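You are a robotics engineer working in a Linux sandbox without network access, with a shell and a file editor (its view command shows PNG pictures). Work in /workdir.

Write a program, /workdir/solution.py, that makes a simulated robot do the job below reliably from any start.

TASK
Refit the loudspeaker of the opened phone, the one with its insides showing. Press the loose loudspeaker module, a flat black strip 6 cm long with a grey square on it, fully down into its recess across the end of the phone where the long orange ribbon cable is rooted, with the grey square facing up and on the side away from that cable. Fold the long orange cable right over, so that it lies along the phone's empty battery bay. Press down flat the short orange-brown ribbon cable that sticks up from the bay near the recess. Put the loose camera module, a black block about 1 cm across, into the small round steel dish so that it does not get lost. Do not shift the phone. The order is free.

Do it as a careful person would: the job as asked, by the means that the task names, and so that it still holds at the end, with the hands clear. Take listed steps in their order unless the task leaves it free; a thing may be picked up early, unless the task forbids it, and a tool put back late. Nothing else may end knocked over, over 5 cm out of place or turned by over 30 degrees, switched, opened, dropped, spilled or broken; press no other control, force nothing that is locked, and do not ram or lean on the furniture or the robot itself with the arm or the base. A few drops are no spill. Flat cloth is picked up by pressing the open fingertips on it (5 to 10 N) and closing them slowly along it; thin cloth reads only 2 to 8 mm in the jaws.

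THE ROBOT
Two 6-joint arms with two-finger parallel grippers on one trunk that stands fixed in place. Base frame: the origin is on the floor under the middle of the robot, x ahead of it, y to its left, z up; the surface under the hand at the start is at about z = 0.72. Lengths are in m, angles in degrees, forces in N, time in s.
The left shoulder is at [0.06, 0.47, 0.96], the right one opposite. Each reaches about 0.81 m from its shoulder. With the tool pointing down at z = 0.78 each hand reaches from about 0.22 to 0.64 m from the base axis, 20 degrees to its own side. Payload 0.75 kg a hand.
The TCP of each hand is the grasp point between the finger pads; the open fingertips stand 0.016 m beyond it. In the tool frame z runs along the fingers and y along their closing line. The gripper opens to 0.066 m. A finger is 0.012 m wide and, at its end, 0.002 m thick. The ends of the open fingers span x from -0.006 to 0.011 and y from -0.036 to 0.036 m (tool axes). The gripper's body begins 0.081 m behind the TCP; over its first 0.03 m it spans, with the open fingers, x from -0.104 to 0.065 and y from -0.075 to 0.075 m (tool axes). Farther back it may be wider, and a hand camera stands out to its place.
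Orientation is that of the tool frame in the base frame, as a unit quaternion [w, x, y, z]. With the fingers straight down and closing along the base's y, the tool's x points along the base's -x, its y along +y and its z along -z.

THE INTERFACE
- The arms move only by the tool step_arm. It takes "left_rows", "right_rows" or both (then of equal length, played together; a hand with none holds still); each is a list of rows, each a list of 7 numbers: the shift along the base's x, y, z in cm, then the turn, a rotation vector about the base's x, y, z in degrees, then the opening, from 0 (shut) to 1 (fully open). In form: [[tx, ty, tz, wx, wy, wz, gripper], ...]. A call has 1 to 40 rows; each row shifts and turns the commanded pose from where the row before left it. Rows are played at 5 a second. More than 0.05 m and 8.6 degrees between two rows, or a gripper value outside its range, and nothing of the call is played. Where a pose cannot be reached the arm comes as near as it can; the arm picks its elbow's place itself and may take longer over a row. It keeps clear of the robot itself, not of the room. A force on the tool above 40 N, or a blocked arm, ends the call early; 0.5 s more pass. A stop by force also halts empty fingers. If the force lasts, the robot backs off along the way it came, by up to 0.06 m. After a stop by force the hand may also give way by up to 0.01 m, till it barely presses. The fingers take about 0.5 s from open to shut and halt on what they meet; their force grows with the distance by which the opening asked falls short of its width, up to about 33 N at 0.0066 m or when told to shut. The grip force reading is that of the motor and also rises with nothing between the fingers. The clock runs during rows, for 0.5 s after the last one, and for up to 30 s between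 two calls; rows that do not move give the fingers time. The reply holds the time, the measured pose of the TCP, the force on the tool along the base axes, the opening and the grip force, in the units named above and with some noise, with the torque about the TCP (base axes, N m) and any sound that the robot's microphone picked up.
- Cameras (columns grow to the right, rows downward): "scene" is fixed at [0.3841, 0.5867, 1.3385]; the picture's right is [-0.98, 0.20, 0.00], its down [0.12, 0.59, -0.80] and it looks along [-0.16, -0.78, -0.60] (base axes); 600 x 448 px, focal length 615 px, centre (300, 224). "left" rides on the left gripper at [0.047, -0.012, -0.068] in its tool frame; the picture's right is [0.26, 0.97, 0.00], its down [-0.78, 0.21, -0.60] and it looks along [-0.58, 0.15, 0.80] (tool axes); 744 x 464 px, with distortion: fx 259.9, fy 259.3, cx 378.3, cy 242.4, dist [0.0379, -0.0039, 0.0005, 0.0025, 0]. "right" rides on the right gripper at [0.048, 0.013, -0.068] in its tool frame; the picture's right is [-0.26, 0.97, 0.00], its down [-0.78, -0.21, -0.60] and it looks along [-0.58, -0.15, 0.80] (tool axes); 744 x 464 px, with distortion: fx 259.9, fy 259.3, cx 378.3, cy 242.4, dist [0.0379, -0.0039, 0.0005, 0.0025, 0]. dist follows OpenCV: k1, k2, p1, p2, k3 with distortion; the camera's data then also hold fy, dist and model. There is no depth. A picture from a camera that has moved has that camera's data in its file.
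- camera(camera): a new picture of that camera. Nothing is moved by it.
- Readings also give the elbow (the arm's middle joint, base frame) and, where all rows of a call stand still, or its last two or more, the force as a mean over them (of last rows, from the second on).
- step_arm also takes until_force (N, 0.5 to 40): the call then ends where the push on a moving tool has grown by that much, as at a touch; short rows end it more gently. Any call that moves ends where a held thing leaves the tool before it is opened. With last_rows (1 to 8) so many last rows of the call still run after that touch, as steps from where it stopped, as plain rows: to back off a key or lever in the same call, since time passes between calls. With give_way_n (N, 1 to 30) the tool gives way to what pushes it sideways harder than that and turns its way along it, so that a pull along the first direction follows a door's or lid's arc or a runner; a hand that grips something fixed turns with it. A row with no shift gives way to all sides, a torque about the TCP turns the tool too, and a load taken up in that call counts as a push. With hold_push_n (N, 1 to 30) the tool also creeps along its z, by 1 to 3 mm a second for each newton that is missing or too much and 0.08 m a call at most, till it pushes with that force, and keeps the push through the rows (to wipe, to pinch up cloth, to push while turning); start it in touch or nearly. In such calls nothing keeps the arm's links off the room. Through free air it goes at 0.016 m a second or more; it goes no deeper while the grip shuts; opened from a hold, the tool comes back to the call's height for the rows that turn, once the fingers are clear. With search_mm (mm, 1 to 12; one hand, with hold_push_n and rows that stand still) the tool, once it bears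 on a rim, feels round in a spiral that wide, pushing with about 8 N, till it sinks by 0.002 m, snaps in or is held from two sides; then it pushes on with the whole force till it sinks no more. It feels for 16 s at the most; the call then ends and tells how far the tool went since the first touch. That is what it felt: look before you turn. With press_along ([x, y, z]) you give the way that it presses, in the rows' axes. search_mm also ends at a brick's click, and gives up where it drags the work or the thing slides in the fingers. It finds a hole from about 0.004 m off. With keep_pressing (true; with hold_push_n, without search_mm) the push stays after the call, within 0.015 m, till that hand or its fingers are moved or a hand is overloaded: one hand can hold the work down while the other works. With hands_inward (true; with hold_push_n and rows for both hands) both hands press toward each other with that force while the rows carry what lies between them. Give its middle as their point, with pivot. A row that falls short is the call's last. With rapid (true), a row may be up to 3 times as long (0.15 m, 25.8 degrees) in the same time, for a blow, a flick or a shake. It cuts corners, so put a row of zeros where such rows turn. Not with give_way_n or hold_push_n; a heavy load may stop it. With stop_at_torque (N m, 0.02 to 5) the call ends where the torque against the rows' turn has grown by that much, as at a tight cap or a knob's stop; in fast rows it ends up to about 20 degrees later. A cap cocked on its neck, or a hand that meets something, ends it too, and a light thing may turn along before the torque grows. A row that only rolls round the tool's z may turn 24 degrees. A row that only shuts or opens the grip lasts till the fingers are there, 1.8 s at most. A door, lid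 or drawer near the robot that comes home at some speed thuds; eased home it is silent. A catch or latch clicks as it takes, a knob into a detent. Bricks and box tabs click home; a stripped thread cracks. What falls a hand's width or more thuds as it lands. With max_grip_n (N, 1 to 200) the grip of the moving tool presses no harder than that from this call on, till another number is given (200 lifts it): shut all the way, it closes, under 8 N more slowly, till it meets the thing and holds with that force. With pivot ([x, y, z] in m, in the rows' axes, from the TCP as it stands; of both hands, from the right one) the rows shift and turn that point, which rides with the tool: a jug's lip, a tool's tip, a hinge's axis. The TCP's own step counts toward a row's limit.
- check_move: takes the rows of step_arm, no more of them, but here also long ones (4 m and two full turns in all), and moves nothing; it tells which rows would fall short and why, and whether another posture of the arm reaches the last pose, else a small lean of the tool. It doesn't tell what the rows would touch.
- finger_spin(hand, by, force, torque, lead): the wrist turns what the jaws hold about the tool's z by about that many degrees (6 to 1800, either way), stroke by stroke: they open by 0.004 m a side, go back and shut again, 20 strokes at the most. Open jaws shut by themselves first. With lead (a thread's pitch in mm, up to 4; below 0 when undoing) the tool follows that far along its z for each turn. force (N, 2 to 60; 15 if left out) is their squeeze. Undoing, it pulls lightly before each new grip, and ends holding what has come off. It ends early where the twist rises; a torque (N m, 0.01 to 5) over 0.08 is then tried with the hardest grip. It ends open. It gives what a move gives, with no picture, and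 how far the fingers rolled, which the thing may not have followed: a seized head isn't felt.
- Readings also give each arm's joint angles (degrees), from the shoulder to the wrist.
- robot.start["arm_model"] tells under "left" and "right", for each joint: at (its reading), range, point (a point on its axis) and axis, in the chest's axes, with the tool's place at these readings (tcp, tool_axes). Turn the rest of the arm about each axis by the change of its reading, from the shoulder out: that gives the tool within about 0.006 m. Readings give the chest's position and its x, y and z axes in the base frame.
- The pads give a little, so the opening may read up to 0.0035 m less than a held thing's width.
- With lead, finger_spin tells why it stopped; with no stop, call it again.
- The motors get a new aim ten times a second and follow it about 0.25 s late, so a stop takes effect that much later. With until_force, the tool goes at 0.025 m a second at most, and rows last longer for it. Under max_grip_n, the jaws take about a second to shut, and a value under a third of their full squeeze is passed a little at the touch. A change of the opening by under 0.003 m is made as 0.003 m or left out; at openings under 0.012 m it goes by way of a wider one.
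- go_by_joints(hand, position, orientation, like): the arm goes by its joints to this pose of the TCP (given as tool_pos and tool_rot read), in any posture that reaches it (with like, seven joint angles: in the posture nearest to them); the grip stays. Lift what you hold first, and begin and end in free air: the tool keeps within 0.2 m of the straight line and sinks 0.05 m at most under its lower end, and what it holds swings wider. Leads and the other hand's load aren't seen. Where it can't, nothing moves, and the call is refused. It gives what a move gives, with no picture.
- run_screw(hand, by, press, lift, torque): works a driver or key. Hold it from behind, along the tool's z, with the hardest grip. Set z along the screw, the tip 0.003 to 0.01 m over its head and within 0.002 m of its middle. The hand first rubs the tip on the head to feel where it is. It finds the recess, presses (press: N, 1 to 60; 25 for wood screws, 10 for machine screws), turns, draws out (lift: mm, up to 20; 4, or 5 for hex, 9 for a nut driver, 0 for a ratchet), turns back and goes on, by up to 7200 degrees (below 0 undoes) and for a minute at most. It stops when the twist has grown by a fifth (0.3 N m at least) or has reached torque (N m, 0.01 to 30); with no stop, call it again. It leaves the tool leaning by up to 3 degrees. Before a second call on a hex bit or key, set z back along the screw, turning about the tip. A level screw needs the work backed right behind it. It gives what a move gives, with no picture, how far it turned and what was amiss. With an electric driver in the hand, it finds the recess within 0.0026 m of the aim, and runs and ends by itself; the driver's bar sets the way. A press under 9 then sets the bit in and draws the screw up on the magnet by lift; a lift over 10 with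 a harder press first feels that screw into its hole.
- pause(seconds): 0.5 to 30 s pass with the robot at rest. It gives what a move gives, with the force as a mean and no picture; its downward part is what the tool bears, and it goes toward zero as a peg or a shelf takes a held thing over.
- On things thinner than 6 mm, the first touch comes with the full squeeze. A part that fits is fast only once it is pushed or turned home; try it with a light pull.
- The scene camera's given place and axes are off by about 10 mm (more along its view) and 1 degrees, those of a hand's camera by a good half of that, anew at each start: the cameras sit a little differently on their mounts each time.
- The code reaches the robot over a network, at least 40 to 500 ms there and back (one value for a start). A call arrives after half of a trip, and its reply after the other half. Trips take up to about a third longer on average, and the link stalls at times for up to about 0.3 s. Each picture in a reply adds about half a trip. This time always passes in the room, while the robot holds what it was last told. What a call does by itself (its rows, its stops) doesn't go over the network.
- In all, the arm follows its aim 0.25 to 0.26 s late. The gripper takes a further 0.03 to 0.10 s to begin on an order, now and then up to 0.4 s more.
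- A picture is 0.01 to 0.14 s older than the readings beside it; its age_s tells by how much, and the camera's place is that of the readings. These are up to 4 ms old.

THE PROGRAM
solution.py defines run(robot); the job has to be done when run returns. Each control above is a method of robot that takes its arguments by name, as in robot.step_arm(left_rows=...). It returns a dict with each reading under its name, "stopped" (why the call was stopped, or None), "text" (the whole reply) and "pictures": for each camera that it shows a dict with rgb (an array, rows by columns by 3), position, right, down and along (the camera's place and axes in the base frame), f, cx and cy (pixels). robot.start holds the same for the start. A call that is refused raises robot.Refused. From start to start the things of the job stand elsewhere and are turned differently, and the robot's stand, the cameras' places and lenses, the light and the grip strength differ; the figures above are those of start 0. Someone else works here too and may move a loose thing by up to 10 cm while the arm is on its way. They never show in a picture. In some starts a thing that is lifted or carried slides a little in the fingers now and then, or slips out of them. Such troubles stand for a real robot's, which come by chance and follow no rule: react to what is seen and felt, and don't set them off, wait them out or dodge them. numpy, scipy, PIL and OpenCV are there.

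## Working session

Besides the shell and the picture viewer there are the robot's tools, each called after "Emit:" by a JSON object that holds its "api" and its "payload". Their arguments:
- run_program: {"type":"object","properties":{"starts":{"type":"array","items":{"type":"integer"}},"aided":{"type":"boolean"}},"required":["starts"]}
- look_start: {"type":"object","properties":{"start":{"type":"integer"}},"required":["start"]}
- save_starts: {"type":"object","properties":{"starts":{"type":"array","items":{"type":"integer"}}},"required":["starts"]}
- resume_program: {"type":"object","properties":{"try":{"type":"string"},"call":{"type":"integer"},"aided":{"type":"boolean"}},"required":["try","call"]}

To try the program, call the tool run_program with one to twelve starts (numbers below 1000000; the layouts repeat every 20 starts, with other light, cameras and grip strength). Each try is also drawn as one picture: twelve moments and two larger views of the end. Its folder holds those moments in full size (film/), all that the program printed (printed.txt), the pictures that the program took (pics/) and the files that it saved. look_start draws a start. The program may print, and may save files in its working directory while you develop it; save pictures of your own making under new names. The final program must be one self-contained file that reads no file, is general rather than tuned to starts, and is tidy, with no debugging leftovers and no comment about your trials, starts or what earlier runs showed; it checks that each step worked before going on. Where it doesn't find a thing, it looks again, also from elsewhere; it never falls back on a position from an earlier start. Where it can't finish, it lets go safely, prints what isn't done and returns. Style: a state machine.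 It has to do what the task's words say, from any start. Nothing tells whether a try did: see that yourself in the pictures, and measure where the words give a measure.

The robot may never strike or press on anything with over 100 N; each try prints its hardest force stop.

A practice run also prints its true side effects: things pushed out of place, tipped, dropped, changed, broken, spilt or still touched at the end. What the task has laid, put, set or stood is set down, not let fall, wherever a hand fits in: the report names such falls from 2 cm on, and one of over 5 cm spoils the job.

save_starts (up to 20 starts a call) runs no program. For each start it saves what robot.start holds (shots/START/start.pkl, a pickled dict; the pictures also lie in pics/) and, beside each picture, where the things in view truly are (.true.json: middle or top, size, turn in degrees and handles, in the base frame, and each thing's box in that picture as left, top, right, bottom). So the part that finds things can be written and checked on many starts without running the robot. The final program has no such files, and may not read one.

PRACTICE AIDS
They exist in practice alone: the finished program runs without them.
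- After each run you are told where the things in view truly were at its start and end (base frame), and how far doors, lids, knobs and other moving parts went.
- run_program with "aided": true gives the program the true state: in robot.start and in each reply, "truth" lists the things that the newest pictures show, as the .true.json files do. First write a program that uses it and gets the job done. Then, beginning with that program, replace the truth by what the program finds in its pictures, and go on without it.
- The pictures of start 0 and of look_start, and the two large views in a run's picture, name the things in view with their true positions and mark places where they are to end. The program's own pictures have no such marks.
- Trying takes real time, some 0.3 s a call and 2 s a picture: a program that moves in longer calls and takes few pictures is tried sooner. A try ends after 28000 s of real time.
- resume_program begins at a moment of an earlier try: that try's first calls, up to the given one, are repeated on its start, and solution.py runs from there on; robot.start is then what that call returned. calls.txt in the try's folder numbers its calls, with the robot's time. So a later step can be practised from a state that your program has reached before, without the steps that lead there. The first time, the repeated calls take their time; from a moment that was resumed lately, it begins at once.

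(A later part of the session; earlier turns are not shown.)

```bash
cd /workdir; python3 -c "
import json,pickle
for s in range(20):
    t={}
    for c in ['scene','left','right']:
        for th in json.load(open(f'shots/{s}/pics/000_{c}.true.json'))['things']:
            t[th['name']]=th
    d=pickle.load(open(f'shots/{s}/start.pkl','rb'))
    print('==',s, d['left_tool_pos'], d['right_tool_pos'], d['pictures']['scene']['position'])
    for n in t:
        if any(k in n for k in ['speaker','cable','camera','dish','phone']) and 'battery' not in n:
            print('  ',{k:v for k,v in t[n].items() if k not in('box','moves','shut_open')})
    print('   others',[n for n in t if not any(k in n for k in ['speaker','cable','camera','dish'])])
" | cut -c1-260 | head -230
```

```text
== 0 [0.3758, 0.1832, 0.9871] [0.3763, -0.1824, 0.9786] [0.3841 0.5867 1.3385]
   {'name': 'old loudspeaker module', 'centre': [0.437, 0.05, 0.722], 'size': [0.021, 0.059, 0.003], 'yaw': -90.0, 'tilt': 0, 'foot_top_z': [0.72, 0.723]}
   {'name': 'phone speaker seat', 'top': [0.292, -0.028, 0.722], 'size': [0.023, 0.062], 'yaw': -92.0}
   {'name': 'wide orange flat cable', 'centre': [0.325, -0.025, 0.742], 'axis': [-0.99, -0.13, 0.0], 'pivot': [0.321, -0.017, 0.727], 'now': 60.0}
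   {'name': 'front camera module', 'centre': [0.499, 0.002, 0.722], 'size': [0.012, 0.008, 0.004], 'yaw': -49.0, 'tilt': 0, 'foot_top_z': [0.72, 0.724]}
   {'name': 'steel screw dish', 'centre': [0.471, -0.061, 0.728], 'size': [0.072, 0.07, 0.016], 'yaw': -14.0, 'tilt': 0, 'foot_top_z': [0.72, 0.736]}
   {'name': 'wide cable plug', 'centre': [0.339, -0.061, 0.791], 'axis': [-0.97, -0.2, 0.14], 'pivot': [0.335, -0.049, 0.779], 'now': -11.0}
   {'name': 'wide cable middle', 'centre': [0.332, -0.042, 0.768], 'axis': [-0.97, -0.2, 0.14], 'pivot': [0.328, -0.034, 0.758], 'now': -7.1}
   others ['old phone battery pull tab', 'swivel cap', 'blue flux box', 'precision screwdriver', 'old phone battery', 'sim eject pin', 'solder paste box', 'white pry card', 'navy tin lid']
== 1 [0.3334, 0.12, 1.0034] [0.3948, -0.136, 0.9426] [0.9038 0.3839 1.1752]
   {'name': 'old loudspeaker module', 'centre': [0.487, 0.05, 0.722], 'size': [0.021, 0.059, 0.003], 'yaw': -90.0, 'tilt': 0, 'foot_top_z': [0.72, 0.723]}
   {'name': 'phone speaker seat', 'top': [0.342, -0.028, 0.722], 'size': [0.023, 0.062], 'yaw': -92.0}
   {'name': 'wide orange flat cable', 'centre': [0.375, -0.025, 0.742], 'axis': [-0.99, -0.13, 0.0], 'pivot': [0.371, -0.017, 0.727], 'now': 60.0}
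   {'name': 'short brown flat cable', 'centre': [0.321, -0.002, 0.738], 'axis': [1.0, -0.03, 0.0], 'pivot': [0.345, -0.015, 0.723], 'now': 52.0}
   {'name': 'front camera module', 'centre': [0.427, 0.03, 0.722], 'size': [0.012, 0.008, 0.004], 'yaw': -126.0, 'tilt': 0, 'foot_top_z': [0.72, 0.724]}
   {'name': 'steel screw dish', 'centre': [0.546, -0.02, 0.728], 'size': [0.072, 0.07, 0.016], 'yaw': 23.0, 'tilt': 0, 'foot_top_z': [0.72, 0.736]}
   {'name': 'wide cable plug', 'centre': [0.389, -0.062, 0.791], 'axis': [-0.97, -0.2, 0.14], 'pivot': [0.385, -0.049, 0.779], 'now': -11.0}
   {'name': 'wide cable middle', 'centre': [0.382, -0.042, 0.768], 'axis': [-0.97, -0.2, 0.14], 'pivot': [0.378, -0.034, 0.758], 'now': -7.1}
   {'name': 'opened phone', 'centre': [0.346, 0.033, 0.724], 'size': [0.151, 0.074, 0.007], 'yaw': -92.0, 'tilt': 0, 'foot_top_z': [0.72, 0.727]}
   others ['old phone battery', 'old phone battery pull tab', 'old phone battery lead', 'fine tweezer leaf', 'fine tweezers', 'opened phone', 'new phone battery lead', 'precision screwdriver']
== 2 [0.3601, 0.2138, 1.035] [0.4043, -0.1041, 0.9472] [0.8385 0.1168 1.4442]
   {'name': 'old loudspeaker module', 'centre': [0.537, 0.1, 0.722], 'size': [0.021, 0.059, 0.003], 'yaw': -90.0, 'tilt': 0, 'foot_top_z': [0.72, 0.723]}
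   {'name': 'phone speaker seat', 'top': [0.392, 0.022, 0.722], 'size': [0.023, 0.062], 'yaw': -92.0}
   {'name': 'wide orange flat cable', 'centre': [0.425, 0.025, 0.742], 'axis': [-0.99, -0.13, 0.0], 'pivot': [0.421, 0.033, 0.727], 'now': 60.0}
   {'name': 'short brown flat cable', 'centre': [0.371, 0.048, 0.738], 'axis': [1.0, -0.03, 0.0], 'pivot': [0.395, 0.035, 0.723], 'now': 52.0}
   {'name': 'front camera module', 'centre': [0.556, 0.136, 0.722], 'size': [0.012, 0.008, 0.004], 'yaw': 135.0, 'tilt': 0, 'foot_top_z': [0.72, 0.724]}
   {'name': 'steel screw dish', 'centre': [0.544, -0.03, 0.728], 'size': [0.072, 0.07, 0.016], 'yaw': 0.0, 'tilt': 0, 'foot_top_z': [0.72, 0.736]}
   {'name': 'wide cable plug', 'centre': [0.439, -0.012, 0.791], 'axis': [-0.97, -0.2, 0.14], 'pivot': [0.435, 0.001, 0.779], 'now': -11.0}
   {'name': 'wide cable middle', 'centre': [0.432, 0.008, 0.768], 'axis': [-0.97, -0.2, 0.14], 'pivot': [0.428, 0.016, 0.758], 'now': -7.1}
   {'name': 'opened phone', 'centre': [0.396, 0.083, 0.724], 'size': [0.151, 0.074, 0.007], 'yaw': -92.0, 'tilt': 0, 'foot_top_z': [0.72, 0.727]}
   others ['old phone battery', 'old phone battery pull tab', 'old phone battery lead', 'opened phone', 'brackets drawer', 'new phone battery lead', 'fine tweezer leaf', 'fine tweezers']
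== 3 [0.3462, 0.0745, 0.9683] [0.4366, -0.3947, 1.0034] [ 0.8917 -0.0251  1.3613]
   {'name': 'old loudspeaker module', 'centre': [0.487, -0.05, 0.722], 'size': [0.021, 0.059, 0.003], 'yaw': -90.0, 'tilt': 0, 'foot_top_z': [0.72, 0.723]}
   {'name': 'phone speaker seat', 'top': [0.342, -0.128, 0.722], 'size': [0.023, 0.062], 'yaw': -92.0}
   {'name': 'wide orange flat cable', 'centre': [0.375, -0.125, 0.742], 'axis': [-0.99, -0.13, 0.0], 'pivot': [0.371, -0.117, 0.727], 'now': 60.0}
   {'name': 'short brown flat cable', 'centre': [0.321, -0.102, 0.738], 'axis': [1.0, -0.03, 0.0], 'pivot': [0.345, -0.115, 0.723], 'now': 52.0}
   {'name': 'front camera module', 'centre': [0.532, -0.003, 0.722], 'size': [0.012, 0.008, 0.004], 'yaw': -30.0, 'tilt': 0, 'foot_top_z': [0.72, 0.724]}
   {'name': 'steel screw dish', 'centre': [0.523, -0.245, 0.728], 'size': [0.072, 0.07, 0.016], 'yaw': -177.0, 'tilt': 0, 'foot_top_z': [0.72, 0.736]}
   others ['ports drawer', 'fine tweezers', 'fine tweezer leaf', 'perforated tweezer leaf', 'brackets drawer', 'precision screwdriver', 'perforated tweezers', 'ribbed pry tool', 'swivel cap', 'sim eject pin']
== 4 [0.4238, 0.2716, 0.9985] [0.353, -0.0307, 1.0091] [0.9695 0.458  1.0602]
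   {'name': 'old loudspeaker module', 'centre': [0.437, 0.15, 0.722], 'size': [0.021, 0.059, 0.003], 'yaw': -90.0, 'tilt': 0, 'foot_top_z': [0.72, 0.723]}
   {'name': 'phone speaker seat', 'top': [0.292, 0.072, 0.722], 'size': [0.023, 0.062], 'yaw': -92.0}
   {'name': 'wide orange flat cable', 'centre': [0.325, 0.075, 0.742], 'axis': [-0.99, -0.13, 0.0], 'pivot': [0.321, 0.083, 0.727], 'now': 60.0}
   {'name': 'front camera module', 'centre': [0.432, 0.029, 0.722], 'size': [0.012, 0.008, 0.004], 'yaw': -114.0, 'tilt': 0, 'foot_top_z': [0.72, 0.724]}
   {'name': 'steel screw dish', 'centre': [0.505, 0.014, 0.728], 'size': [0.072, 0.07, 0.016], 'yaw': 37.0, 'tilt': 0, 'foot_top_z': [0.72, 0.736]}
   {'name': 'wide cable plug', 'centre': [0.339, 0.039, 0.791], 'axis': [-0.97, -0.2, 0.14], 'pivot': [0.335, 0.051, 0.779], 'now': -11.0}
   {'name': 'wide cable middle', 'centre': [0.332, 0.058, 0.768], 'axis': [-0.97, -0.2, 0.14], 'pivot': [0.328, 0.066, 0.758], 'now': -7.1}
   others ['blue flux box', 'swivel cap', 'solder paste box', 'white pry card', 'wipes box', 'precision screwdriver', 'navy tin lid', 'sim eject pin', 'old phone battery']
== 5 [0.3838, 0.1661, 0.9817] [0.3825, -0.1683, 0.9855] [0.3964 0.6024 1.3556]
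   {'name': 'old loudspeaker module', 'centre': [0.437, 0.05, 0.722], 'size': [0.021, 0.059, 0.003], 'yaw': -90.0, 'tilt': 0, 'foot_top_z': [0.72, 0.723]}
   {'name': 'phone speaker seat', 'top': [0.292, -0.028, 0.722], 'size': [0.023, 0.062], 'yaw': -92.0}
   {'name': 'wide orange flat cable', 'centre': [0.325, -0.025, 0.742], 'axis': [-0.99, -0.13, 0.0], 'pivot': [0.321, -0.017, 0.727], 'now': 60.0}
   {'name': 'front camera module', 'centre': [0.498, 0.033, 0.722], 'size': [0.012, 0.008, 0.004], 'yaw': -122.0, 'tilt': 0, 'foot_top_z': [0.72, 0.724]}
   {'name': 'steel screw dish', 'centre': [0.518, -0.062, 0.728], 'size': [0.072, 0.07, 0.016], 'yaw': 79.0, 'tilt': 0, 'foot_top_z': [0.72, 0.736]}
   {'name': 'wide cable plug', 'centre': [0.339, -0.061, 0.791], 'axis': [-0.97, -0.2, 0.14], 'pivot': [0.335, -0.049, 0.779], 'now': -11.0}
   {'name': 'wide cable middle', 'centre': [0.332, -0.042, 0.768], 'axis': [-0.97, -0.2, 0.14], 'pivot': [0.328, -0.034, 0.758], 'now': -7.1}
   others ['swivel cap', 'blue flux box', 'precision screwdriver', 'old phone battery pull tab', 'white pry card', 'solder paste box', 'sim eject pin', 'old phone battery', 'navy tin lid']
== 6 [0.3847, 0.1625, 0.9432] [0.325, -0.1402, 1.0316] [ 0.9265 -0.3396  1.1345]
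   {'name': 'old loudspeaker module', 'centre': [0.437, 0.05, 0.722], 'size': [0.021, 0.059, 0.003], 'yaw': -90.0, 'tilt': 0, 'foot_top_z': [0.72, 0.723]}
   {'name': 'phone speaker seat', 'top': [0.292, -0.028, 0.722], 'size': [0.023, 0.062], 'yaw': -92.0}
   {'name': 'wide orange flat cable', 'centre': [0.325, -0.025, 0.742], 'axis': [-0.99, -0.13, 0.0], 'pivot': [0.321, -0.017, 0.727], 'now': 60.0}
   {'name': 'short brown flat cable', 'centre': [0.271, -0.002, 0.738], 'axis': [1.0, -0.03, 0.0], 'pivot': [0.295, -0.015, 0.723], 'now': 52.0}
   {'name': 'front camera module', 'centre': [0.481, -0.086, 0.722], 'size': [0.012, 0.008, 0.004], 'yaw': -17.0, 'tilt': 0, 'foot_top_z': [0.72, 0.724]}
   {'name': 'steel screw dish', 'centre': [0.532, 0.048, 0.728], 'size': [0.072, 0.07, 0.016], 'yaw': 58.0, 'tilt': 0, 'foot_top_z': [0.72, 0.736]}
   others ['swivel cap', 'precision screwdriver', 'blue flux box', 'white pry card', 'sim eject pin', 'solder paste box', 'navy tin lid', 'fine tweezer leaf', 'fine tweezers', 'perforated tweezer leaf']
== 7 [0.3356, 0.1121, 0.9824] [0.33, -0.1292, 1.0244] [1.0393 0.0424 1.1531]
   {'name': 'old loudspeaker module', 'centre': [0.487, 0.05, 0.722], 'size': [0.021, 0.059, 0.003], 'yaw': -90.0, 'tilt': 0, 'foot_top_z': [0.72, 0.723]}
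   {'name': 'phone speaker seat', 'top': [0.342, -0.028, 0.722], 'size': [0.023, 0.062], 'yaw': -92.0}
   {'name': 'wide orange flat cable', 'centre': [0.375, -0.025, 0.742], 'axis': [-0.99, -0.13, 0.0], 'pivot': [0.371, -0.017, 0.727], 'now': 60.0}
   {'name': 'short brown flat cable', 'centre': [0.321, -0.002, 0.738], 'axis': [1.0, -0.03, 0.0], 'pivot': [0.345, -0.015, 0.723], 'now': 52.0}
   {'name': 'front camera module', 'centre': [0.415, 0.019, 0.722], 'size': [0.012, 0.008, 0.004], 'yaw': 119.0, 'tilt': 0, 'foot_top_z': [0.72, 0.724]}
   {'name': 'steel screw dish', 'centre': [0.524, -0.124, 0.728], 'size': [0.072, 0.07, 0.016], 'yaw': 141.0, 'tilt': 0, 'foot_top_z': [0.72, 0.736]}
   {'name': 'wide cable plug', 'centre': [0.389, -0.062, 0.791], 'axis': [-0.97, -0.2, 0.14], 'pivot': [0.385, -0.049, 0.779], 'now': -11.0}
   {'name': 'wide cable middle', 'centre': [0.382, -0.042, 0.768], 'axis': [-0.97, -0.2, 0.14], 'pivot': [0.378, -0.034, 0.758], 'now': -7.1}
   {'name': 'opened phone', 'centre': [0.346, 0.033, 0.724], 'size': [0.151, 0.074, 0.007], 'yaw': -92.0, 'tilt': 0, 'foot_top_z': [0.72, 0.727]}
   others ['fine tweezer leaf', 'fine tweezers', 'opened phone', 'precision screwdriver', 'perforated tweezer leaf', 'perforated tweezers', 'swivel cap', 'ribbed pry tool']
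== 8 [0.3312, 0.2559, 1.0397] [0.3474, -0.0673, 0.9682] [0.8836 0.2821 1.3272]
   {'name': 'old loudspeaker module', 'centre': [0.437, 0.15, 0.722], 'size': [0.021, 0.059, 0.003], 'yaw': -90.0, 'tilt': 0, 'foot_top_z': [0.72, 0.723]}
   {'name': 'phone speaker seat', 'top': [0.292, 0.072, 0.722], 'size': [0.023, 0.062], 'yaw': -92.0}
   {'name': 'wide orange flat cable', 'centre': [0.325, 0.075, 0.742], 'axis': [-0.99, -0.13, 0.0], 'pivot': [0.321, 0.083, 0.727], 'now': 60.0}
   {'name': 'short brown flat cable', 'centre': [0.271, 0.098, 0.738], 'axis': [1.0, -0.03, 0.0], 'pivot': [0.295, 0.085, 0.723], 'now': 52.0}
   {'name': 'front camera module', 'centre': [0.37, 0.223, 0.722], 'size': [0.012, 0.008, 0.004], 'yaw': -48.0, 'tilt': 0, 'foot_top_z': [0.72, 0.724]}
   {'name': 'steel screw dish', 'centre': [0.512, 0.058, 0.728], 'size': [0.072, 0.07, 0.016], 'yaw': 149.0, 'tilt': 0, 'foot_top_z': [0.72, 0.736]}
   {'name': 'wide cable plug', 'centre': [0.339, 0.039, 0.791], 'axis': [-0.97, -0.2, 0.14], 'pivot': [0.335, 0.051, 0.779], 'now': -11.0}
   {'name': 'wide cable middle', 'centre': [0.332, 0.058, 0.768], 'axis': [-0.97, -0.2, 0.14], 'pivot': [0.328, 0.066, 0.758], 'now': -7.1}
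   others ['old phone battery pull tab', 'old phone battery', 'old phone battery lead', 'brackets drawer', 'new phone battery lead', 'precision screwdriver', 'swivel cap', 'fine tweezer leaf']
== 9 [0.3762, 0.2571, 1.0249] [0.2804, -0.0728, 1.0302] [0.9754 0.1282 1.3   ]
   {'name': 'old loudspeaker module', 'centre': [0.487, 0.15, 0.722], 'size': [0.021, 0.059, 0.003], 'yaw': -90.0, 'tilt': 0, 'foot_top_z': [0.72, 0.723]}
   {'name': 'phone speaker seat', 'top': [0.342, 0.072, 0.722], 'size': [0.023, 0.062], 'yaw': -92.0}
   {'name': 'wide orange flat cable', 'centre': [0.375, 0.075, 0.742], 'axis': [-0.99, -0.13, 0.0], 'pivot': [0.371, 0.083, 0.727], 'now': 60.0}
   {'name': 'short brown flat cable', 'centre': [0.321, 0.098, 0.738], 'axis': [1.0, -0.03, 0.0], 'pivot': [0.345, 0.085, 0.723], 'now': 52.0}
   {'name': 'front camera module', 'centre': [0.505, 0.085, 0.722], 'size': [0.012, 0.008, 0.004], 'yaw': 143.0, 'tilt': 0, 'foot_top_z': [0.72, 0.724]}
   {'name': 'steel screw dish', 'centre': [0.546, 0.026, 0.728], 'size': [0.072, 0.07, 0.016], 'yaw': 25.0, 'tilt': 0, 'foot_top_z': [0.72, 0.736]}
   {'name': 'wide cable plug', 'centre': [0.389, 0.038, 0.791], 'axis': [-0.97, -0.2, 0.14], 'pivot': [0.385, 0.051, 0.779], 'now': -11.0}
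   {'name': 'wide cable middle', 'centre': [0.382, 0.058, 0.768], 'axis': [-0.97, -0.2, 0.14], 'pivot': [0.378, 0.066, 0.758], 'now': -7.1}
   others ['precision screwdriver', 'swivel cap', 'fine tweezer leaf', 'fine tweezers', 'perforated tweezer leaf', 'perforated tweezers', 'ribbed pry tool', 'sim eject pin']
== 10 [0.3953, 0.135, 0.971] [0.3992, -0.2782, 0.9553] [1.029  0.1076 1.049 ]
   {'name': 'old loudspeaker module', 'centre': [0.487, 0.0, 0.722], 'size': [0.021, 0.059, 0.003], 'yaw': -90.0, 'tilt': 0, 'foot_top_z': [0.72, 0.723]}
   {'name': 'phone speaker seat', 'top': [0.342, -0.078, 0.722], 'size': [0.023, 0.062], 'yaw': -92.0}
   {'name': 'wide orange flat cable', 'centre': [0.375, -0.075, 0.742], 'axis': [-0.99, -0.13, 0.0], 'pivot': [0.371, -0.067, 0.727], 'now': 60.0}
   {'name': 'front camera module', 'centre': [0.463, 0.077, 0.722], 'size': [0.012, 0.008, 0.004], 'yaw': -9.0, 'tilt': 0, 'foot_top_z': [0.72, 0.724]}
   {'name': 'steel screw dish', 'centre': [0.527, -0.136, 0.728], 'size': [0.072, 0.07, 0.016], 'yaw': -83.0, 'tilt': 0, 'foot_top_z': [0.72, 0.736]}
   {'name': 'wide cable plug', 'centre': [0.389, -0.112, 0.791], 'axis': [-0.97, -0.2, 0.14], 'pivot': [0.385, -0.099, 0.779], 'now': -11.0}
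   others ['precision screwdriver', 'swivel cap', 'old phone battery pull tab', 'perforated tweezer leaf', 'sim eject pin', 'ribbed pry tool', 'fine tweezers', 'perforated tweezers', 'fine tweezer leaf', 'blue flux box']
== 11 [0.3367, 0.1103, 1.0216] [0.402, -0.2277, 1.002] [1.0731 0.1879 1.0073]
   {'name': 'old loudspeaker module', 'centre': [0.487, 0.0, 0.722], 'size': [0.021, 0.059, 0.003], 'yaw': -90.0, 'tilt': 0, 'foot_top_z': [0.72, 0.723]}
   {'name': 'phone speaker seat', 'top': [0.342, -0.078, 0.722], 'size': [0.023, 0.062], 'yaw': -92.0}
   {'name': 'wide orange flat cable', 'centre': [0.375, -0.075, 0.742], 'axis': [-0.99, -0.13, 0.0], 'pivot': [0.371, -0.067, 0.727], 'now': 60.0}
   {'name': 'short brown flat cable', 'centre': [0.321, -0.052, 0.738], 'axis': [1.0, -0.03, 0.0], 'pivot': [0.345, -0.065, 0.723], 'now': 52.0}
   {'name': 'front camera module', 'centre': [0.473, 0.073, 0.722], 'size': [0.012, 0.008, 0.004], 'yaw': 47.0, 'tilt': 0, 'foot_top_z': [0.72, 0.724]}
   {'name': 'steel screw dish', 'centre': [0.589, -0.099, 0.728], 'size': [0.072, 0.07, 0.016], 'yaw': 161.0, 'tilt': 0, 'foot_top_z': [0.72, 0.736]}
   {'name': 'wide cable plug', 'centre': [0.389, -0.111, 0.791], 'axis': [-0.97, -0.2, 0.14], 'pivot': [0.385, -0.099, 0.779], 'now': -11.0}
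   {'name': 'wide cable middle', 'centre': [0.382, -0.092, 0.768], 'axis': [-0.97, -0.2, 0.14], 'pivot': [0.378, -0.084, 0.758], 'now': -7.1}
   others ['old phone battery pull tab', 'old phone battery', 'fine tweezer leaf', 'fine tweezers', 'perforated tweezer leaf', 'precision screwdriver', 'perforated tweezers', 'old phone battery lead']
== 12 [0.3855, 0.2639, 0.9906] [0.4003, -0.1196, 0.9669] [0.9471 0.3926 1.0699]
   {'name': 'old loudspeaker module', 'centre': [0.437, 0.1, 0.722], 'size': [0.021, 0.059, 0.003], 'yaw': -90.0, 'tilt': 0, 'foot_top_z': [0.72, 0.723]}
   {'name': 'phone speaker seat', 'top': [0.292, 0.022, 0.722], 'size': [0.023, 0.062], 'yaw': -92.0}
   {'name': 'wide orange flat cable', 'centre': [0.325, 0.025, 0.742], 'axis': [-0.99, -0.13, 0.0], 'pivot': [0.321, 0.033, 0.727], 'now': 60.0}
   {'name': 'short brown flat cable', 'centre': [0.271, 0.048, 0.738], 'axis': [1.0, -0.03, 0.0], 'pivot': [0.295, 0.035, 0.723], 'now': 52.0}
   {'name': 'front camera module', 'centre': [0.405, 0.081, 0.722], 'size': [0.012, 0.008, 0.004], 'yaw': 10.0, 'tilt': 0, 'foot_top_z': [0.72, 0.724]}
   {'name': 'steel screw dish', 'centre': [0.466, -0.075, 0.728], 'size': [0.072, 0.07, 0.016], 'yaw': -178.0, 'tilt': 0, 'foot_top_z': [0.72, 0.736]}
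   {'name': 'wide cable plug', 'centre': [0.339, -0.011, 0.791], 'axis': [-0.97, -0.2, 0.14], 'pivot': [0.335, 0.001, 0.779], 'now': -11.0}
   {'name': 'wide cable middle', 'centre': [0.332, 0.008, 0.768], 'axis': [-0.97, -0.2, 0.14], 'pivot': [0.328, 0.016, 0.758], 'now': -7.1}
   others ['old phone battery pull tab', 'blue flux box', 'old phone battery', 'solder paste box', 'navy tin lid', 'old phone battery lead', 'precision screwdriver', 'swivel cap']
== 13 [0.3205, 0.1502, 1.0153] [0.3206, -0.1494, 1.0463] [ 1.0887 -0.0378  1.0261]
   {'name': 'old loudspeaker module', 'centre': [0.437, 0.05, 0.722], 'size': [0.021, 0.059, 0.003], 'yaw': -90.0, 'tilt': 0, 'foot_top_z': [0.72, 0.723]}
   {'name': 'phone speaker seat', 'top': [0.292, -0.028, 0.722], 'size': [0.023, 0.062], 'yaw': -92.0}
   {'name': 'wide orange flat cable', 'centre': [0.325, -0.025, 0.742], 'axis': [-0.99, -0.13, 0.0], 'pivot': [0.321, -0.017, 0.727], 'now': 60.0}
   {'name': 'short brown flat cable', 'centre': [0.271, -0.002, 0.738], 'axis': [1.0, -0.03, 0.0], 'pivot': [0.295, -0.015, 0.723], 'now': 52.0}
   {'name': 'front camera module', 'centre': [0.471, -0.079, 0.722], 'size': [0.012, 0.008, 0.004], 'yaw': 130.0, 'tilt': 0, 'foot_top_z': [0.72, 0.724]}
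   {'name': 'steel screw dish', 'centre': [0.556, -0.092, 0.728], 'size': [0.072, 0.07, 0.016], 'yaw': -10.0, 'tilt': 0, 'foot_top_z': [0.72, 0.736]}
   {'name': 'wide cable plug', 'centre': [0.339, -0.061, 0.791], 'axis': [-0.97, -0.2, 0.14], 'pivot': [0.335, -0.049, 0.779], 'now': -11.0}
   {'name': 'wide cable middle', 'centre': [0.332, -0.042, 0.768], 'axis': [-0.97, -0.2, 0.14], 'pivot': [0.328, -0.034, 0.758], 'now': -7.1}
   others ['precision screwdriver', 'fine tweezer leaf', 'fine tweezers', 'swivel cap', 'perforated tweezer leaf', 'perforated tweezers', 'ribbed pry tool', 'sim eject pin']
== 14 [0.3458, 0.075, 1.0065] [0.459, -0.3817, 0.9805] [0.8915 0.3126 1.0241]
   {'name': 'old loudspeaker module', 'centre': [0.437, -0.05, 0.722], 'size': [0.021, 0.059, 0.003], 'yaw': -90.0, 'tilt': 0, 'foot_top_z': [0.72, 0.723]}
   {'name': 'phone speaker seat', 'top': [0.292, -0.128, 0.722], 'size': [0.023, 0.062], 'yaw': -92.0}
   {'name': 'wide orange flat cable', 'centre': [0.325, -0.125, 0.742], 'axis': [-0.99, -0.13, 0.0], 'pivot': [0.321, -0.117, 0.727], 'now': 60.0}
   {'name': 'short brown flat cable', 'centre': [0.271, -0.102, 0.738], 'axis': [1.0, -0.03, 0.0], 'pivot': [0.295, -0.115, 0.723], 'now': 52.0}
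   {'name': 'front camera module', 'centre': [0.47, 0.001, 0.722], 'size': [0.012, 0.008, 0.004], 'yaw': 80.0, 'tilt': 0, 'foot_top_z': [0.72, 0.724]}
   {'name': 'steel screw dish', 'centre': [0.54, -0.061, 0.728], 'size': [0.072, 0.07, 0.016], 'yaw': 108.0, 'tilt': 0, 'foot_top_z': [0.72, 0.736]}
   others ['ports drawer', 'brackets drawer', 'small parts cabinet', 'scrap drawer', 'new phone battery lead', 'precision screwdriver', 'swivel cap', 'perforated tweezer leaf', 'fine tweezers', 'fine tweezer leaf']
== 15 [0.4008, 0.2127, 0.9808] [0.3297, -0.1295, 1.0293] [0.8591 0.1701 1.4455]
   {'name': 'old loudspeaker module', 'centre': [0.487, 0.05, 0.722], 'size': [0.021, 0.059, 0.003], 'yaw': -90.0, 'tilt': 0, 'foot_top_z': [0.72, 0.723]}
   {'name': 'phone speaker seat', 'top': [0.342, -0.028, 0.722], 'size': [0.023, 0.062], 'yaw': -92.0}
   {'name': 'wide orange flat cable', 'centre': [0.375, -0.025, 0.742], 'axis': [-0.99, -0.13, 0.0], 'pivot': [0.371, -0.017, 0.727], 'now': 60.0}
   {'name': 'short brown flat cable', 'centre': [0.321, -0.002, 0.738], 'axis': [1.0, -0.03, 0.0], 'pivot': [0.345, -0.015, 0.723], 'now': 52.0}
   {'name': 'front camera module', 'centre': [0.544, 0.063, 0.722], 'size': [0.012, 0.008, 0.004], 'yaw': 142.0, 'tilt': 0, 'foot_top_z': [0.72, 0.724]}
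   {'name': 'steel screw dish', 'centre': [0.57, -0.016, 0.728], 'size': [0.072, 0.07, 0.016], 'yaw': -16.0, 'tilt': 0, 'foot_top_z': [0.72, 0.736]}
   {'name': 'wide cable plug', 'centre': [0.389, -0.062, 0.791], 'axis': [-0.97, -0.2, 0.14], 'pivot': [0.385, -0.049, 0.779], 'now': -11.0}
   others ['blue flux box', 'navy tin lid', 'precision screwdriver', 'solder paste box', 'ribbed pry tool', 'sim eject pin', 'navy tip cleaner tin', 'swivel cap', 'perforated tweezer leaf']
== 16 [0.343, 0.0884, 1.0033] [0.435, -0.3112, 0.9982] [0.9906 0.2073 1.0197]
   {'name': 'old loudspeaker module', 'centre': [0.437, 0.0, 0.722], 'size': [0.021, 0.059, 0.003], 'yaw': -90.0, 'tilt': 0, 'foot_top_z': [0.72, 0.723]}
   {'name': 'phone speaker seat', 'top': [0.292, -0.078, 0.722], 'size': [0.023, 0.062], 'yaw': -92.0}
   {'name': 'wide orange flat cable', 'centre': [0.325, -0.075, 0.742], 'axis': [-0.99, -0.13, 0.0], 'pivot': [0.321, -0.067, 0.727], 'now': 60.0}
   {'name': 'front camera module', 'centre': [0.45, -0.117, 0.722], 'size': [0.012, 0.008, 0.004], 'yaw': -178.0, 'tilt': 0, 'foot_top_z': [0.72, 0.724]}
   {'name': 'steel screw dish', 'centre': [0.536, -0.136, 0.728], 'size': [0.072, 0.07, 0.016], 'yaw': -135.0, 'tilt': 0, 'foot_top_z': [0.72, 0.736]}
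   others ['ports drawer', 'brackets drawer', 'small parts cabinet', 'scrap drawer', 'swivel cap', 'precision screwdriver', 'fine tweezer leaf', 'fine tweezers', 'perforated tweezer leaf', 'sim eject pin', 'perforated tweezers']
== 17 [0.3855, 0.1617, 0.9823] [0.3768, -0.1821, 0.9836] [0.9867 0.2069 1.0459]
   {'name': 'old loudspeaker module', 'centre': [0.437, 0.05, 0.722], 'size': [0.021, 0.059, 0.003], 'yaw': -90.0, 'tilt': 0, 'foot_top_z': [0.72, 0.723]}
   {'name': 'phone speaker seat', 'top': [0.292, -0.028, 0.722], 'size': [0.023, 0.062], 'yaw': -92.0}
   {'name': 'wide orange flat cable', 'centre': [0.325, -0.025, 0.742], 'axis': [-0.99, -0.13, 0.0], 'pivot': [0.321, -0.017, 0.727], 'now': 60.0}
   {'name': 'front camera module', 'centre': [0.446, 0.028, 0.722], 'size': [0.012, 0.008, 0.004], 'yaw': 100.0, 'tilt': 0, 'foot_top_z': [0.72, 0.724]}
   {'name': 'steel screw dish', 'centre': [0.472, -0.133, 0.728], 'size': [0.072, 0.07, 0.016], 'yaw': 5.0, 'tilt': 0, 'foot_top_z': [0.72, 0.736]}
   {'name': 'wide cable plug', 'centre': [0.339, -0.061, 0.791], 'axis': [-0.97, -0.2, 0.14], 'pivot': [0.335, -0.049, 0.779], 'now': -11.0}
   {'name': 'wide cable middle', 'centre': [0.332, -0.042, 0.768], 'axis': [-0.97, -0.2, 0.14], 'pivot': [0.328, -0.034, 0.758], 'now': -7.1}
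   others ['swivel cap', 'blue flux box', 'precision screwdriver', 'old phone battery pull tab', 'white pry card', 'sim eject pin', 'solder paste box', 'old phone battery', 'navy tin lid']
== 18 [0.4025, 0.2002, 0.9705] [0.3331, -0.1194, 1.0223] [ 0.9293 -0.1374  1.3628]
   {'name': 'old loudspeaker module', 'centre': [0.487, 0.1, 0.722], 'size': [0.021, 0.059, 0.003], 'yaw': -90.0, 'tilt': 0, 'foot_top_z': [0.72, 0.723]}
   {'name': 'phone speaker seat', 'top': [0.342, 0.022, 0.722], 'size': [0.023, 0.062], 'yaw': -92.0}
   {'name': 'wide orange flat cable', 'centre': [0.375, 0.025, 0.742], 'axis': [-0.99, -0.13, 0.0], 'pivot': [0.371, 0.033, 0.727], 'now': 60.0}
   {'name': 'short brown flat cable', 'centre': [0.321, 0.048, 0.738], 'axis': [1.0, -0.03, 0.0], 'pivot': [0.345, 0.035, 0.723], 'now': 52.0}
   {'name': 'front camera module', 'centre': [0.472, -0.075, 0.722], 'size': [0.012, 0.008, 0.004], 'yaw': 90.0, 'tilt': 0, 'foot_top_z': [0.72, 0.724]}
   {'name': 'steel screw dish', 'centre': [0.568, -0.048, 0.728], 'size': [0.072, 0.07, 0.016], 'yaw': 10.0, 'tilt': 0, 'foot_top_z': [0.72, 0.736]}
   {'name': 'wide cable plug', 'centre': [0.389, -0.012, 0.791], 'axis': [-0.97, -0.2, 0.14], 'pivot': [0.385, 0.001, 0.779], 'now': -11.0}
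   others ['swivel cap', 'precision screwdriver', 'fine tweezer leaf', 'fine tweezers', 'sim eject pin', 'white pry card', 'perforated tweezer leaf', 'perforated tweezers', 'blue flux box']
== 19 [0.3519, 0.0358, 0.9652] [0.3612, -0.2102, 1.0424] [ 0.9842 -0.0945  1.2601]
   {'name': 'old loudspeaker module', 'centre': [0.537, -0.05, 0.722], 'size': [0.021, 0.059, 0.003], 'yaw': -90.0, 'tilt': 0, 'foot_top_z': [0.72, 0.723]}
   {'name': 'phone speaker seat', 'top': [0.392, -0.128, 0.722], 'size': [0.023, 0.062], 'yaw': -92.0}
   {'name': 'wide orange flat cable', 'centre': [0.425, -0.125, 0.742], 'axis': [-0.99, -0.13, 0.0], 'pivot': [0.421, -0.117, 0.727], 'now': 60.0}
   {'name': 'short brown flat cable', 'centre': [0.371, -0.102, 0.738], 'axis': [1.0, -0.03, 0.0], 'pivot': [0.395, -0.115, 0.723], 'now': 52.0}
   {'name': 'front camera module', 'centre': [0.522, -0.015, 0.722], 'size': [0.012, 0.008, 0.004], 'yaw': -98.0, 'tilt': 0, 'foot_top_z': [0.72, 0.724]}
   {'name': 'steel screw dish', 'centre': [0.549, -0.111, 0.728], 'size': [0.072, 0.07, 0.016], 'yaw': 103.0, 'tilt': 0, 'foot_top_z': [0.72, 0.736]}
   {'name': 'opened phone', 'centre': [0.396, -0.067, 0.724], 'size': [0.151, 0.074, 0.007], 'yaw': -92.0, 'tilt': 0, 'foot_top_z': [0.72, 0.727]}
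   {'name': 'wide cable plug', 'centre': [0.439, -0.162, 0.791], 'axis': [-0.97, -0.2, 0.14], 'pivot': [0.435, -0.149, 0.779], 'now': -11.0}
   {'name': 'wide cable middle', 'centre': [0.432, -0.142, 0.768], 'axis': [-0.97, -0.2, 0.14], 'pivot': [0.428, -0.134, 0.758], 'now': -7.1}
   others ['fine tweezer leaf', 'fine tweezers', 'perforated tweezer leaf', 'perforated tweezers', 'precision screwdriver', 'opened phone', 'ribbed pry tool', 'swivel cap']
```

```bash
cd /workdir; mkdir -p v; python3 -c "
import cv2,numpy as np
for k in range(4):
    ims=[cv2.imread(f'shots/{s}/pics/000_scene.png') for s in range(k*6,min(20,k*6+6))]
    while len(ims)<6: ims.append(ims[0]*0)
    cv2.imwrite(f'v/scene{k}.png',np.vstack([np.hstack(ims[:3]),np.hstack(ims[3:])]))
"
```

```text
(no output)
```

View /workdir/v/scene0.png

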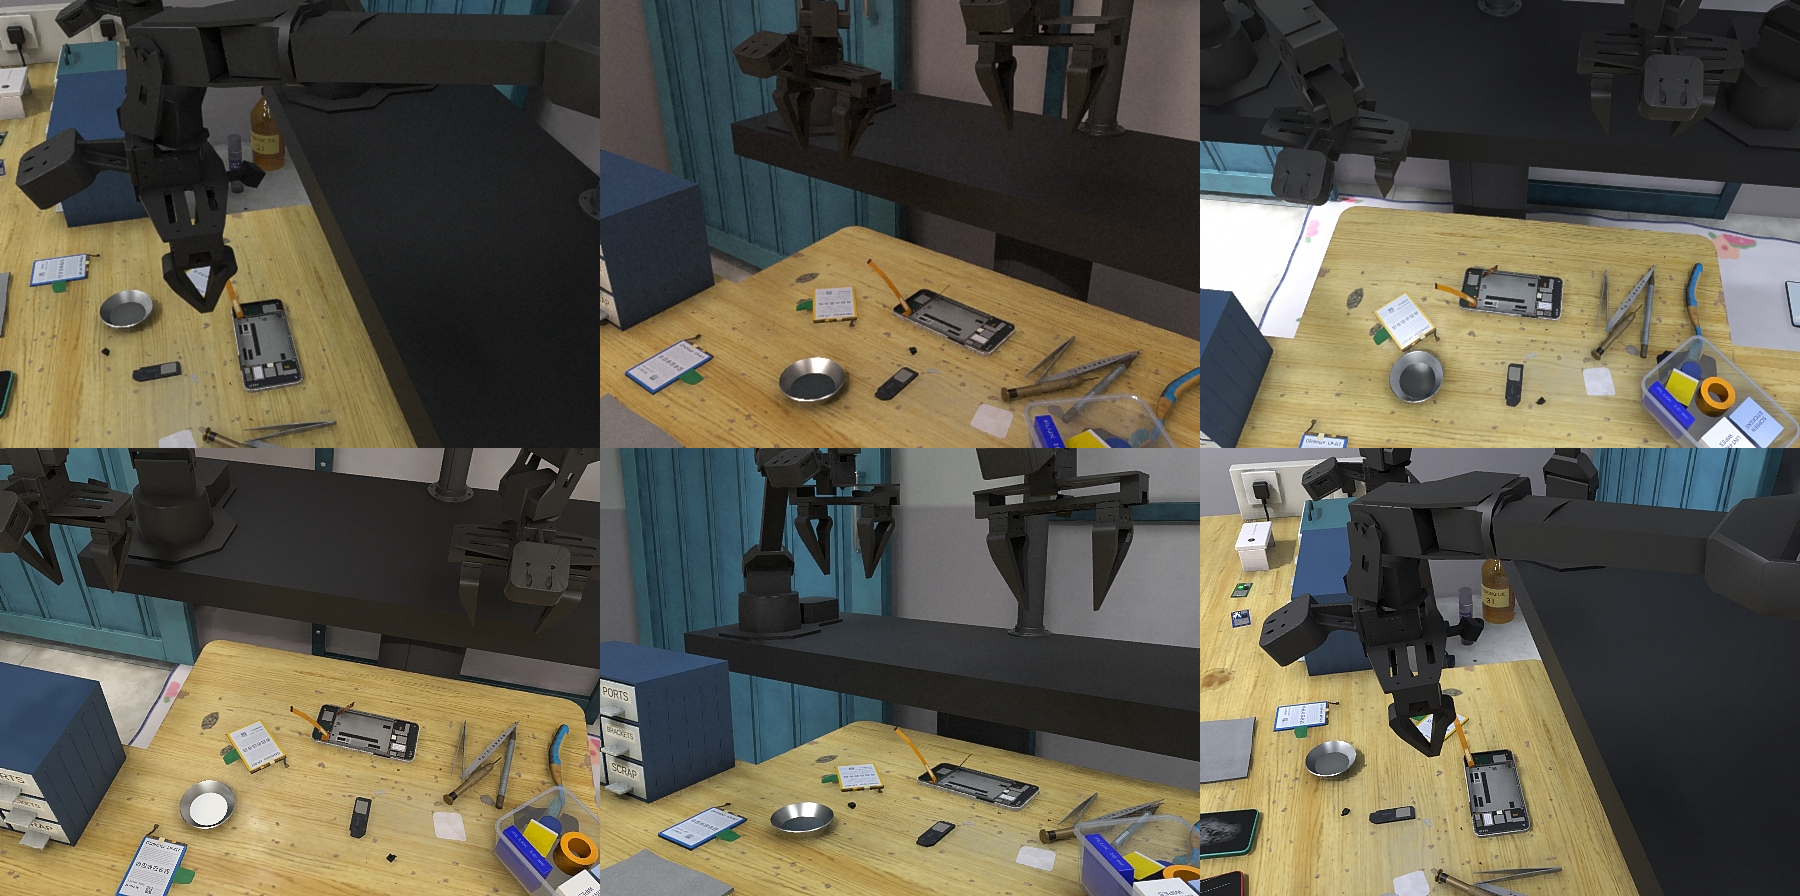

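View /workdir/v/scene1.png

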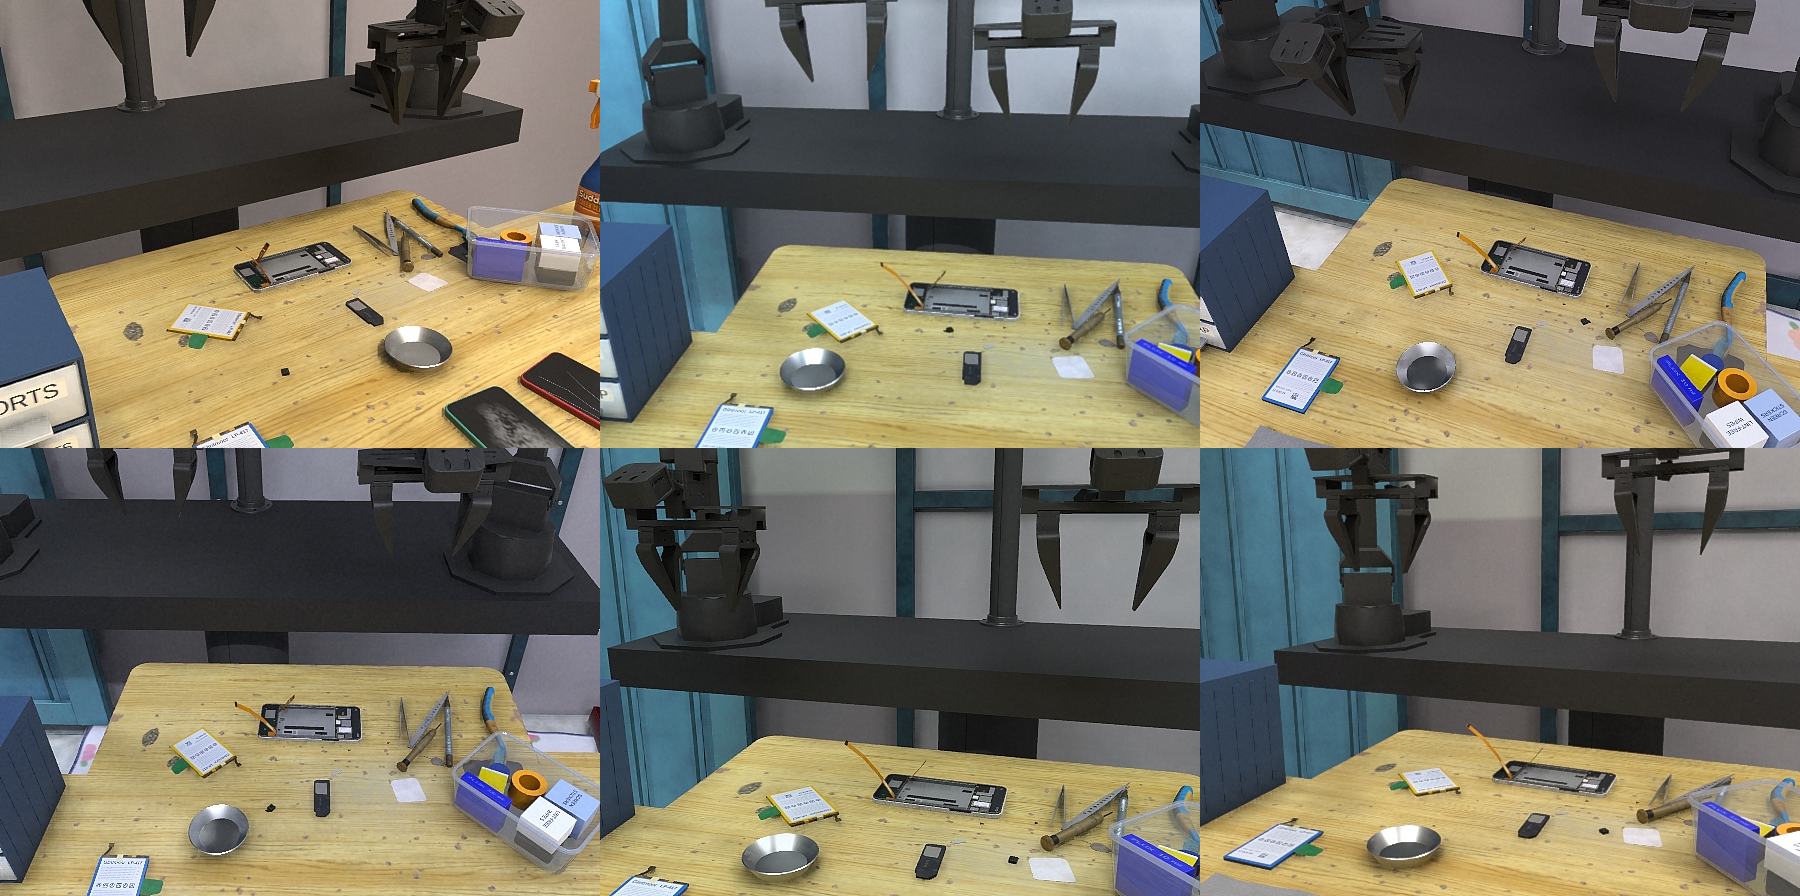

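View /workdir/v/scene2.png

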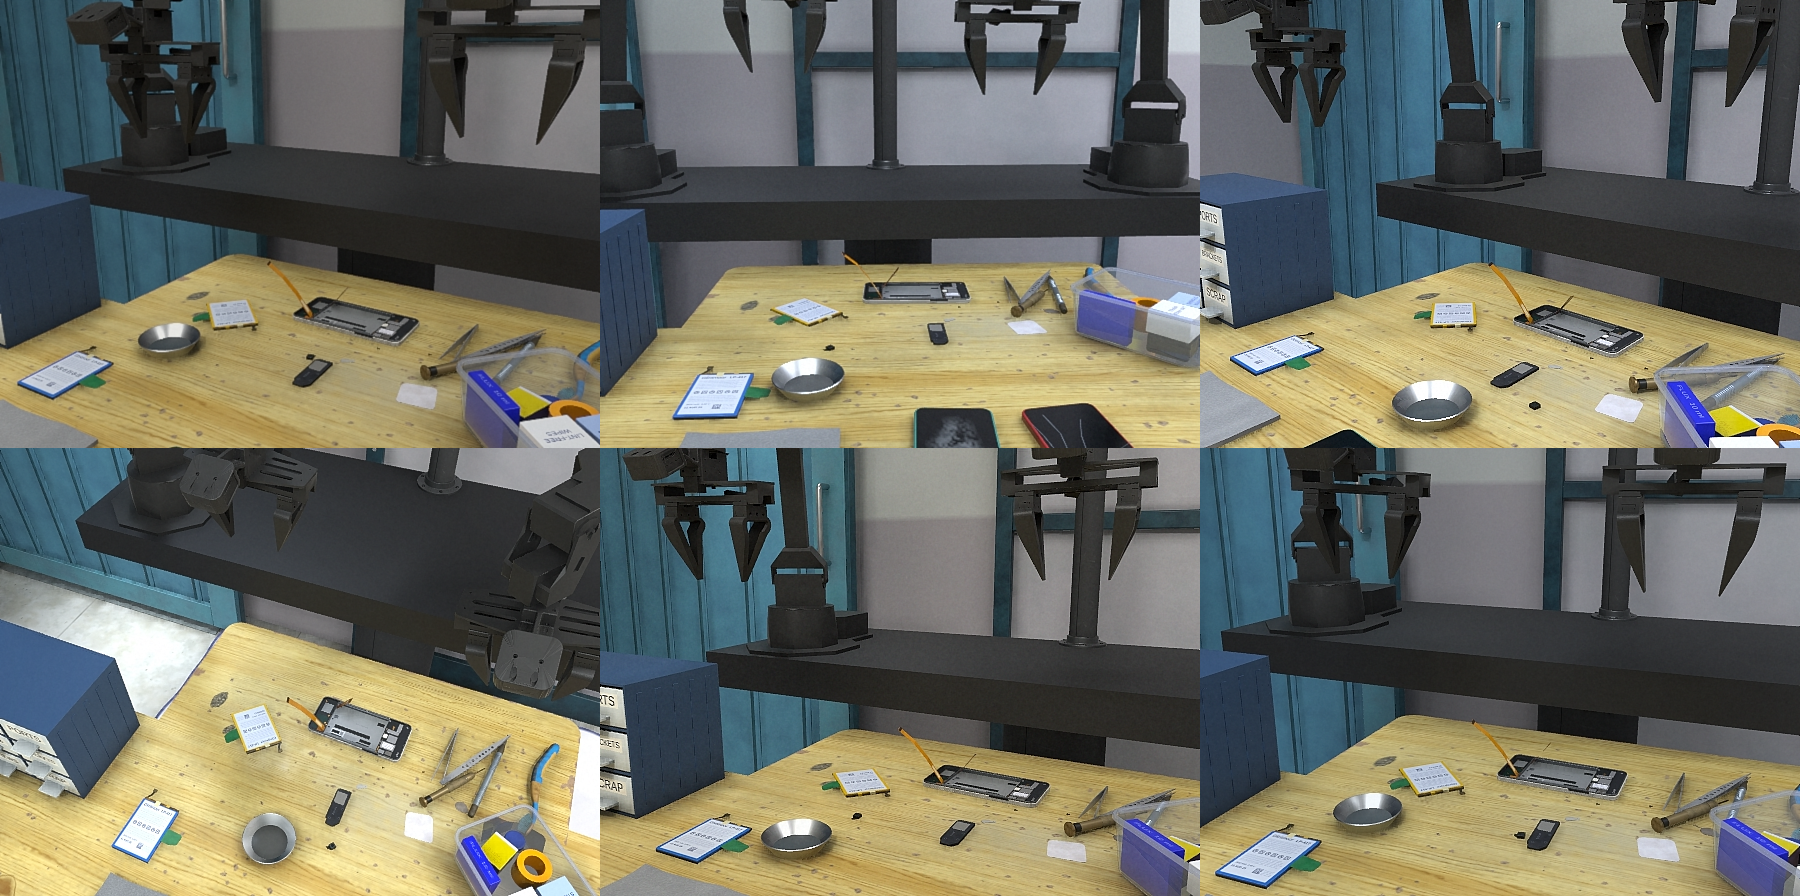

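```bash
cd /workdir
cat > solution.py <<'E'
import numpy as np, pickle, os, sys
from scipy.spatial.transform import Rotation as Rot
R0=np.diag([-1.,1,-1])
def q2R(q): return Rot.from_quat([q[1],q[2],q[3],q[0]]).as_matrix()
LOG=[]
class Arm:
    def __init__(s,robot,side):
        s.r=robot; s.side=side; s.last=robot.start
        s.p=np.array(s.last[side+'_tool_pos']); s.R=q2R(s.last[side+'_tool_rot']); s.g=1.0
    def pos(s): return np.array(s.last[s.side+'_tool_pos'])
    def rot(s): return q2R(s.last[s.side+'_tool_rot'])
    def go(s,p=None,R=None,g=None,step=0.03,hold=0,**kw):
        p=s.p if p is None else np.array(p,float); R=s.R if R is None else R; g=s.g if g is None else g
        d=p-s.p; w=Rot.from_matrix(R@s.R.T).as_rotvec(degrees=True)
        n=int(max(1,np.ceil(np.linalg.norm(d)/step),np.ceil(np.linalg.norm(w)/6)))
        rows=[[*(d*100/n),*(w/n),g]]*n+[[0,0,0,0,0,0,g]]*hold
        rows=[[float(x) for x in r] for r in rows]
        s.last=s.r.step_arm(**{s.side+'_rows':rows},**kw); s.p=p; s.R=R; s.g=g
        e=Rot.from_matrix(s.rot()@R.T).as_rotvec(degrees=True)
        print(s.side,'cmd',p.round(4),'err mm',((s.pos()-p)*1000).round(1),'deg',e.round(2),'F',s.last[s.side+'_ft_force'],s.last['stopped'],list(s.last.get('pictures',{})))
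        return s.last
    def pic(s,tag,cam=None):
        r=s.r.camera(camera=cam or s.side); LOG.append((tag,r)); return r
def rz(a): return Rot.from_euler('z',a,degrees=True).as_matrix()
def ry(a): return Rot.from_euler('y',a,degrees=True).as_matrix()
def rx(a): return Rot.from_euler('x',a,degrees=True).as_matrix()
def run(robot):
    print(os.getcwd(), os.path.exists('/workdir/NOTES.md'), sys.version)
    L=Arm(robot,'left'); A=Arm(robot,'right')
    L.go([0.33,0.33,1.0],R0)
    print(L.last['text'])
    A.go([0.36,0.0,0.92],R0); r=A.pic('a'); print(r['text'], r.keys())
    A.go([0.36,0.0,0.86],R0); A.pic('b')
    A.go([0.36,0.01,0.82],R0); A.pic('c')
    A.go([0.33,0.03,0.79],R0); A.pic('d')
    A.go([0.33,0.03,0.79],R0,g=0.5,hold=3); A.pic('e')
    A.go([0.33,0.03,0.79],R0,g=0.0,hold=3); A.pic('f'); A.pic('fs','scene')
    A.go([0.33,0.03,0.85],R0,g=1.0)
    A.go([0.485,0.05,0.85],R0)
    A.go([0.485,0.05,0.80],R0); A.pic('g')
    A.go([0.485,0.05,0.765],R0); A.pic('h'); A.pic('hs','scene')
    A.go([0.485,0.05,0.86],R0)
    A.go([0.345,-0.02,0.86],ry(30)@R0); A.pic('i')
    A.go([0.335,-0.02,0.82],ry(30)@R0); A.pic('j')
    A.go([0.345,-0.02,0.9],R0)
    pickle.dump(LOG,open('log.pkl','wb'))
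E
```

```text
(no output)
```

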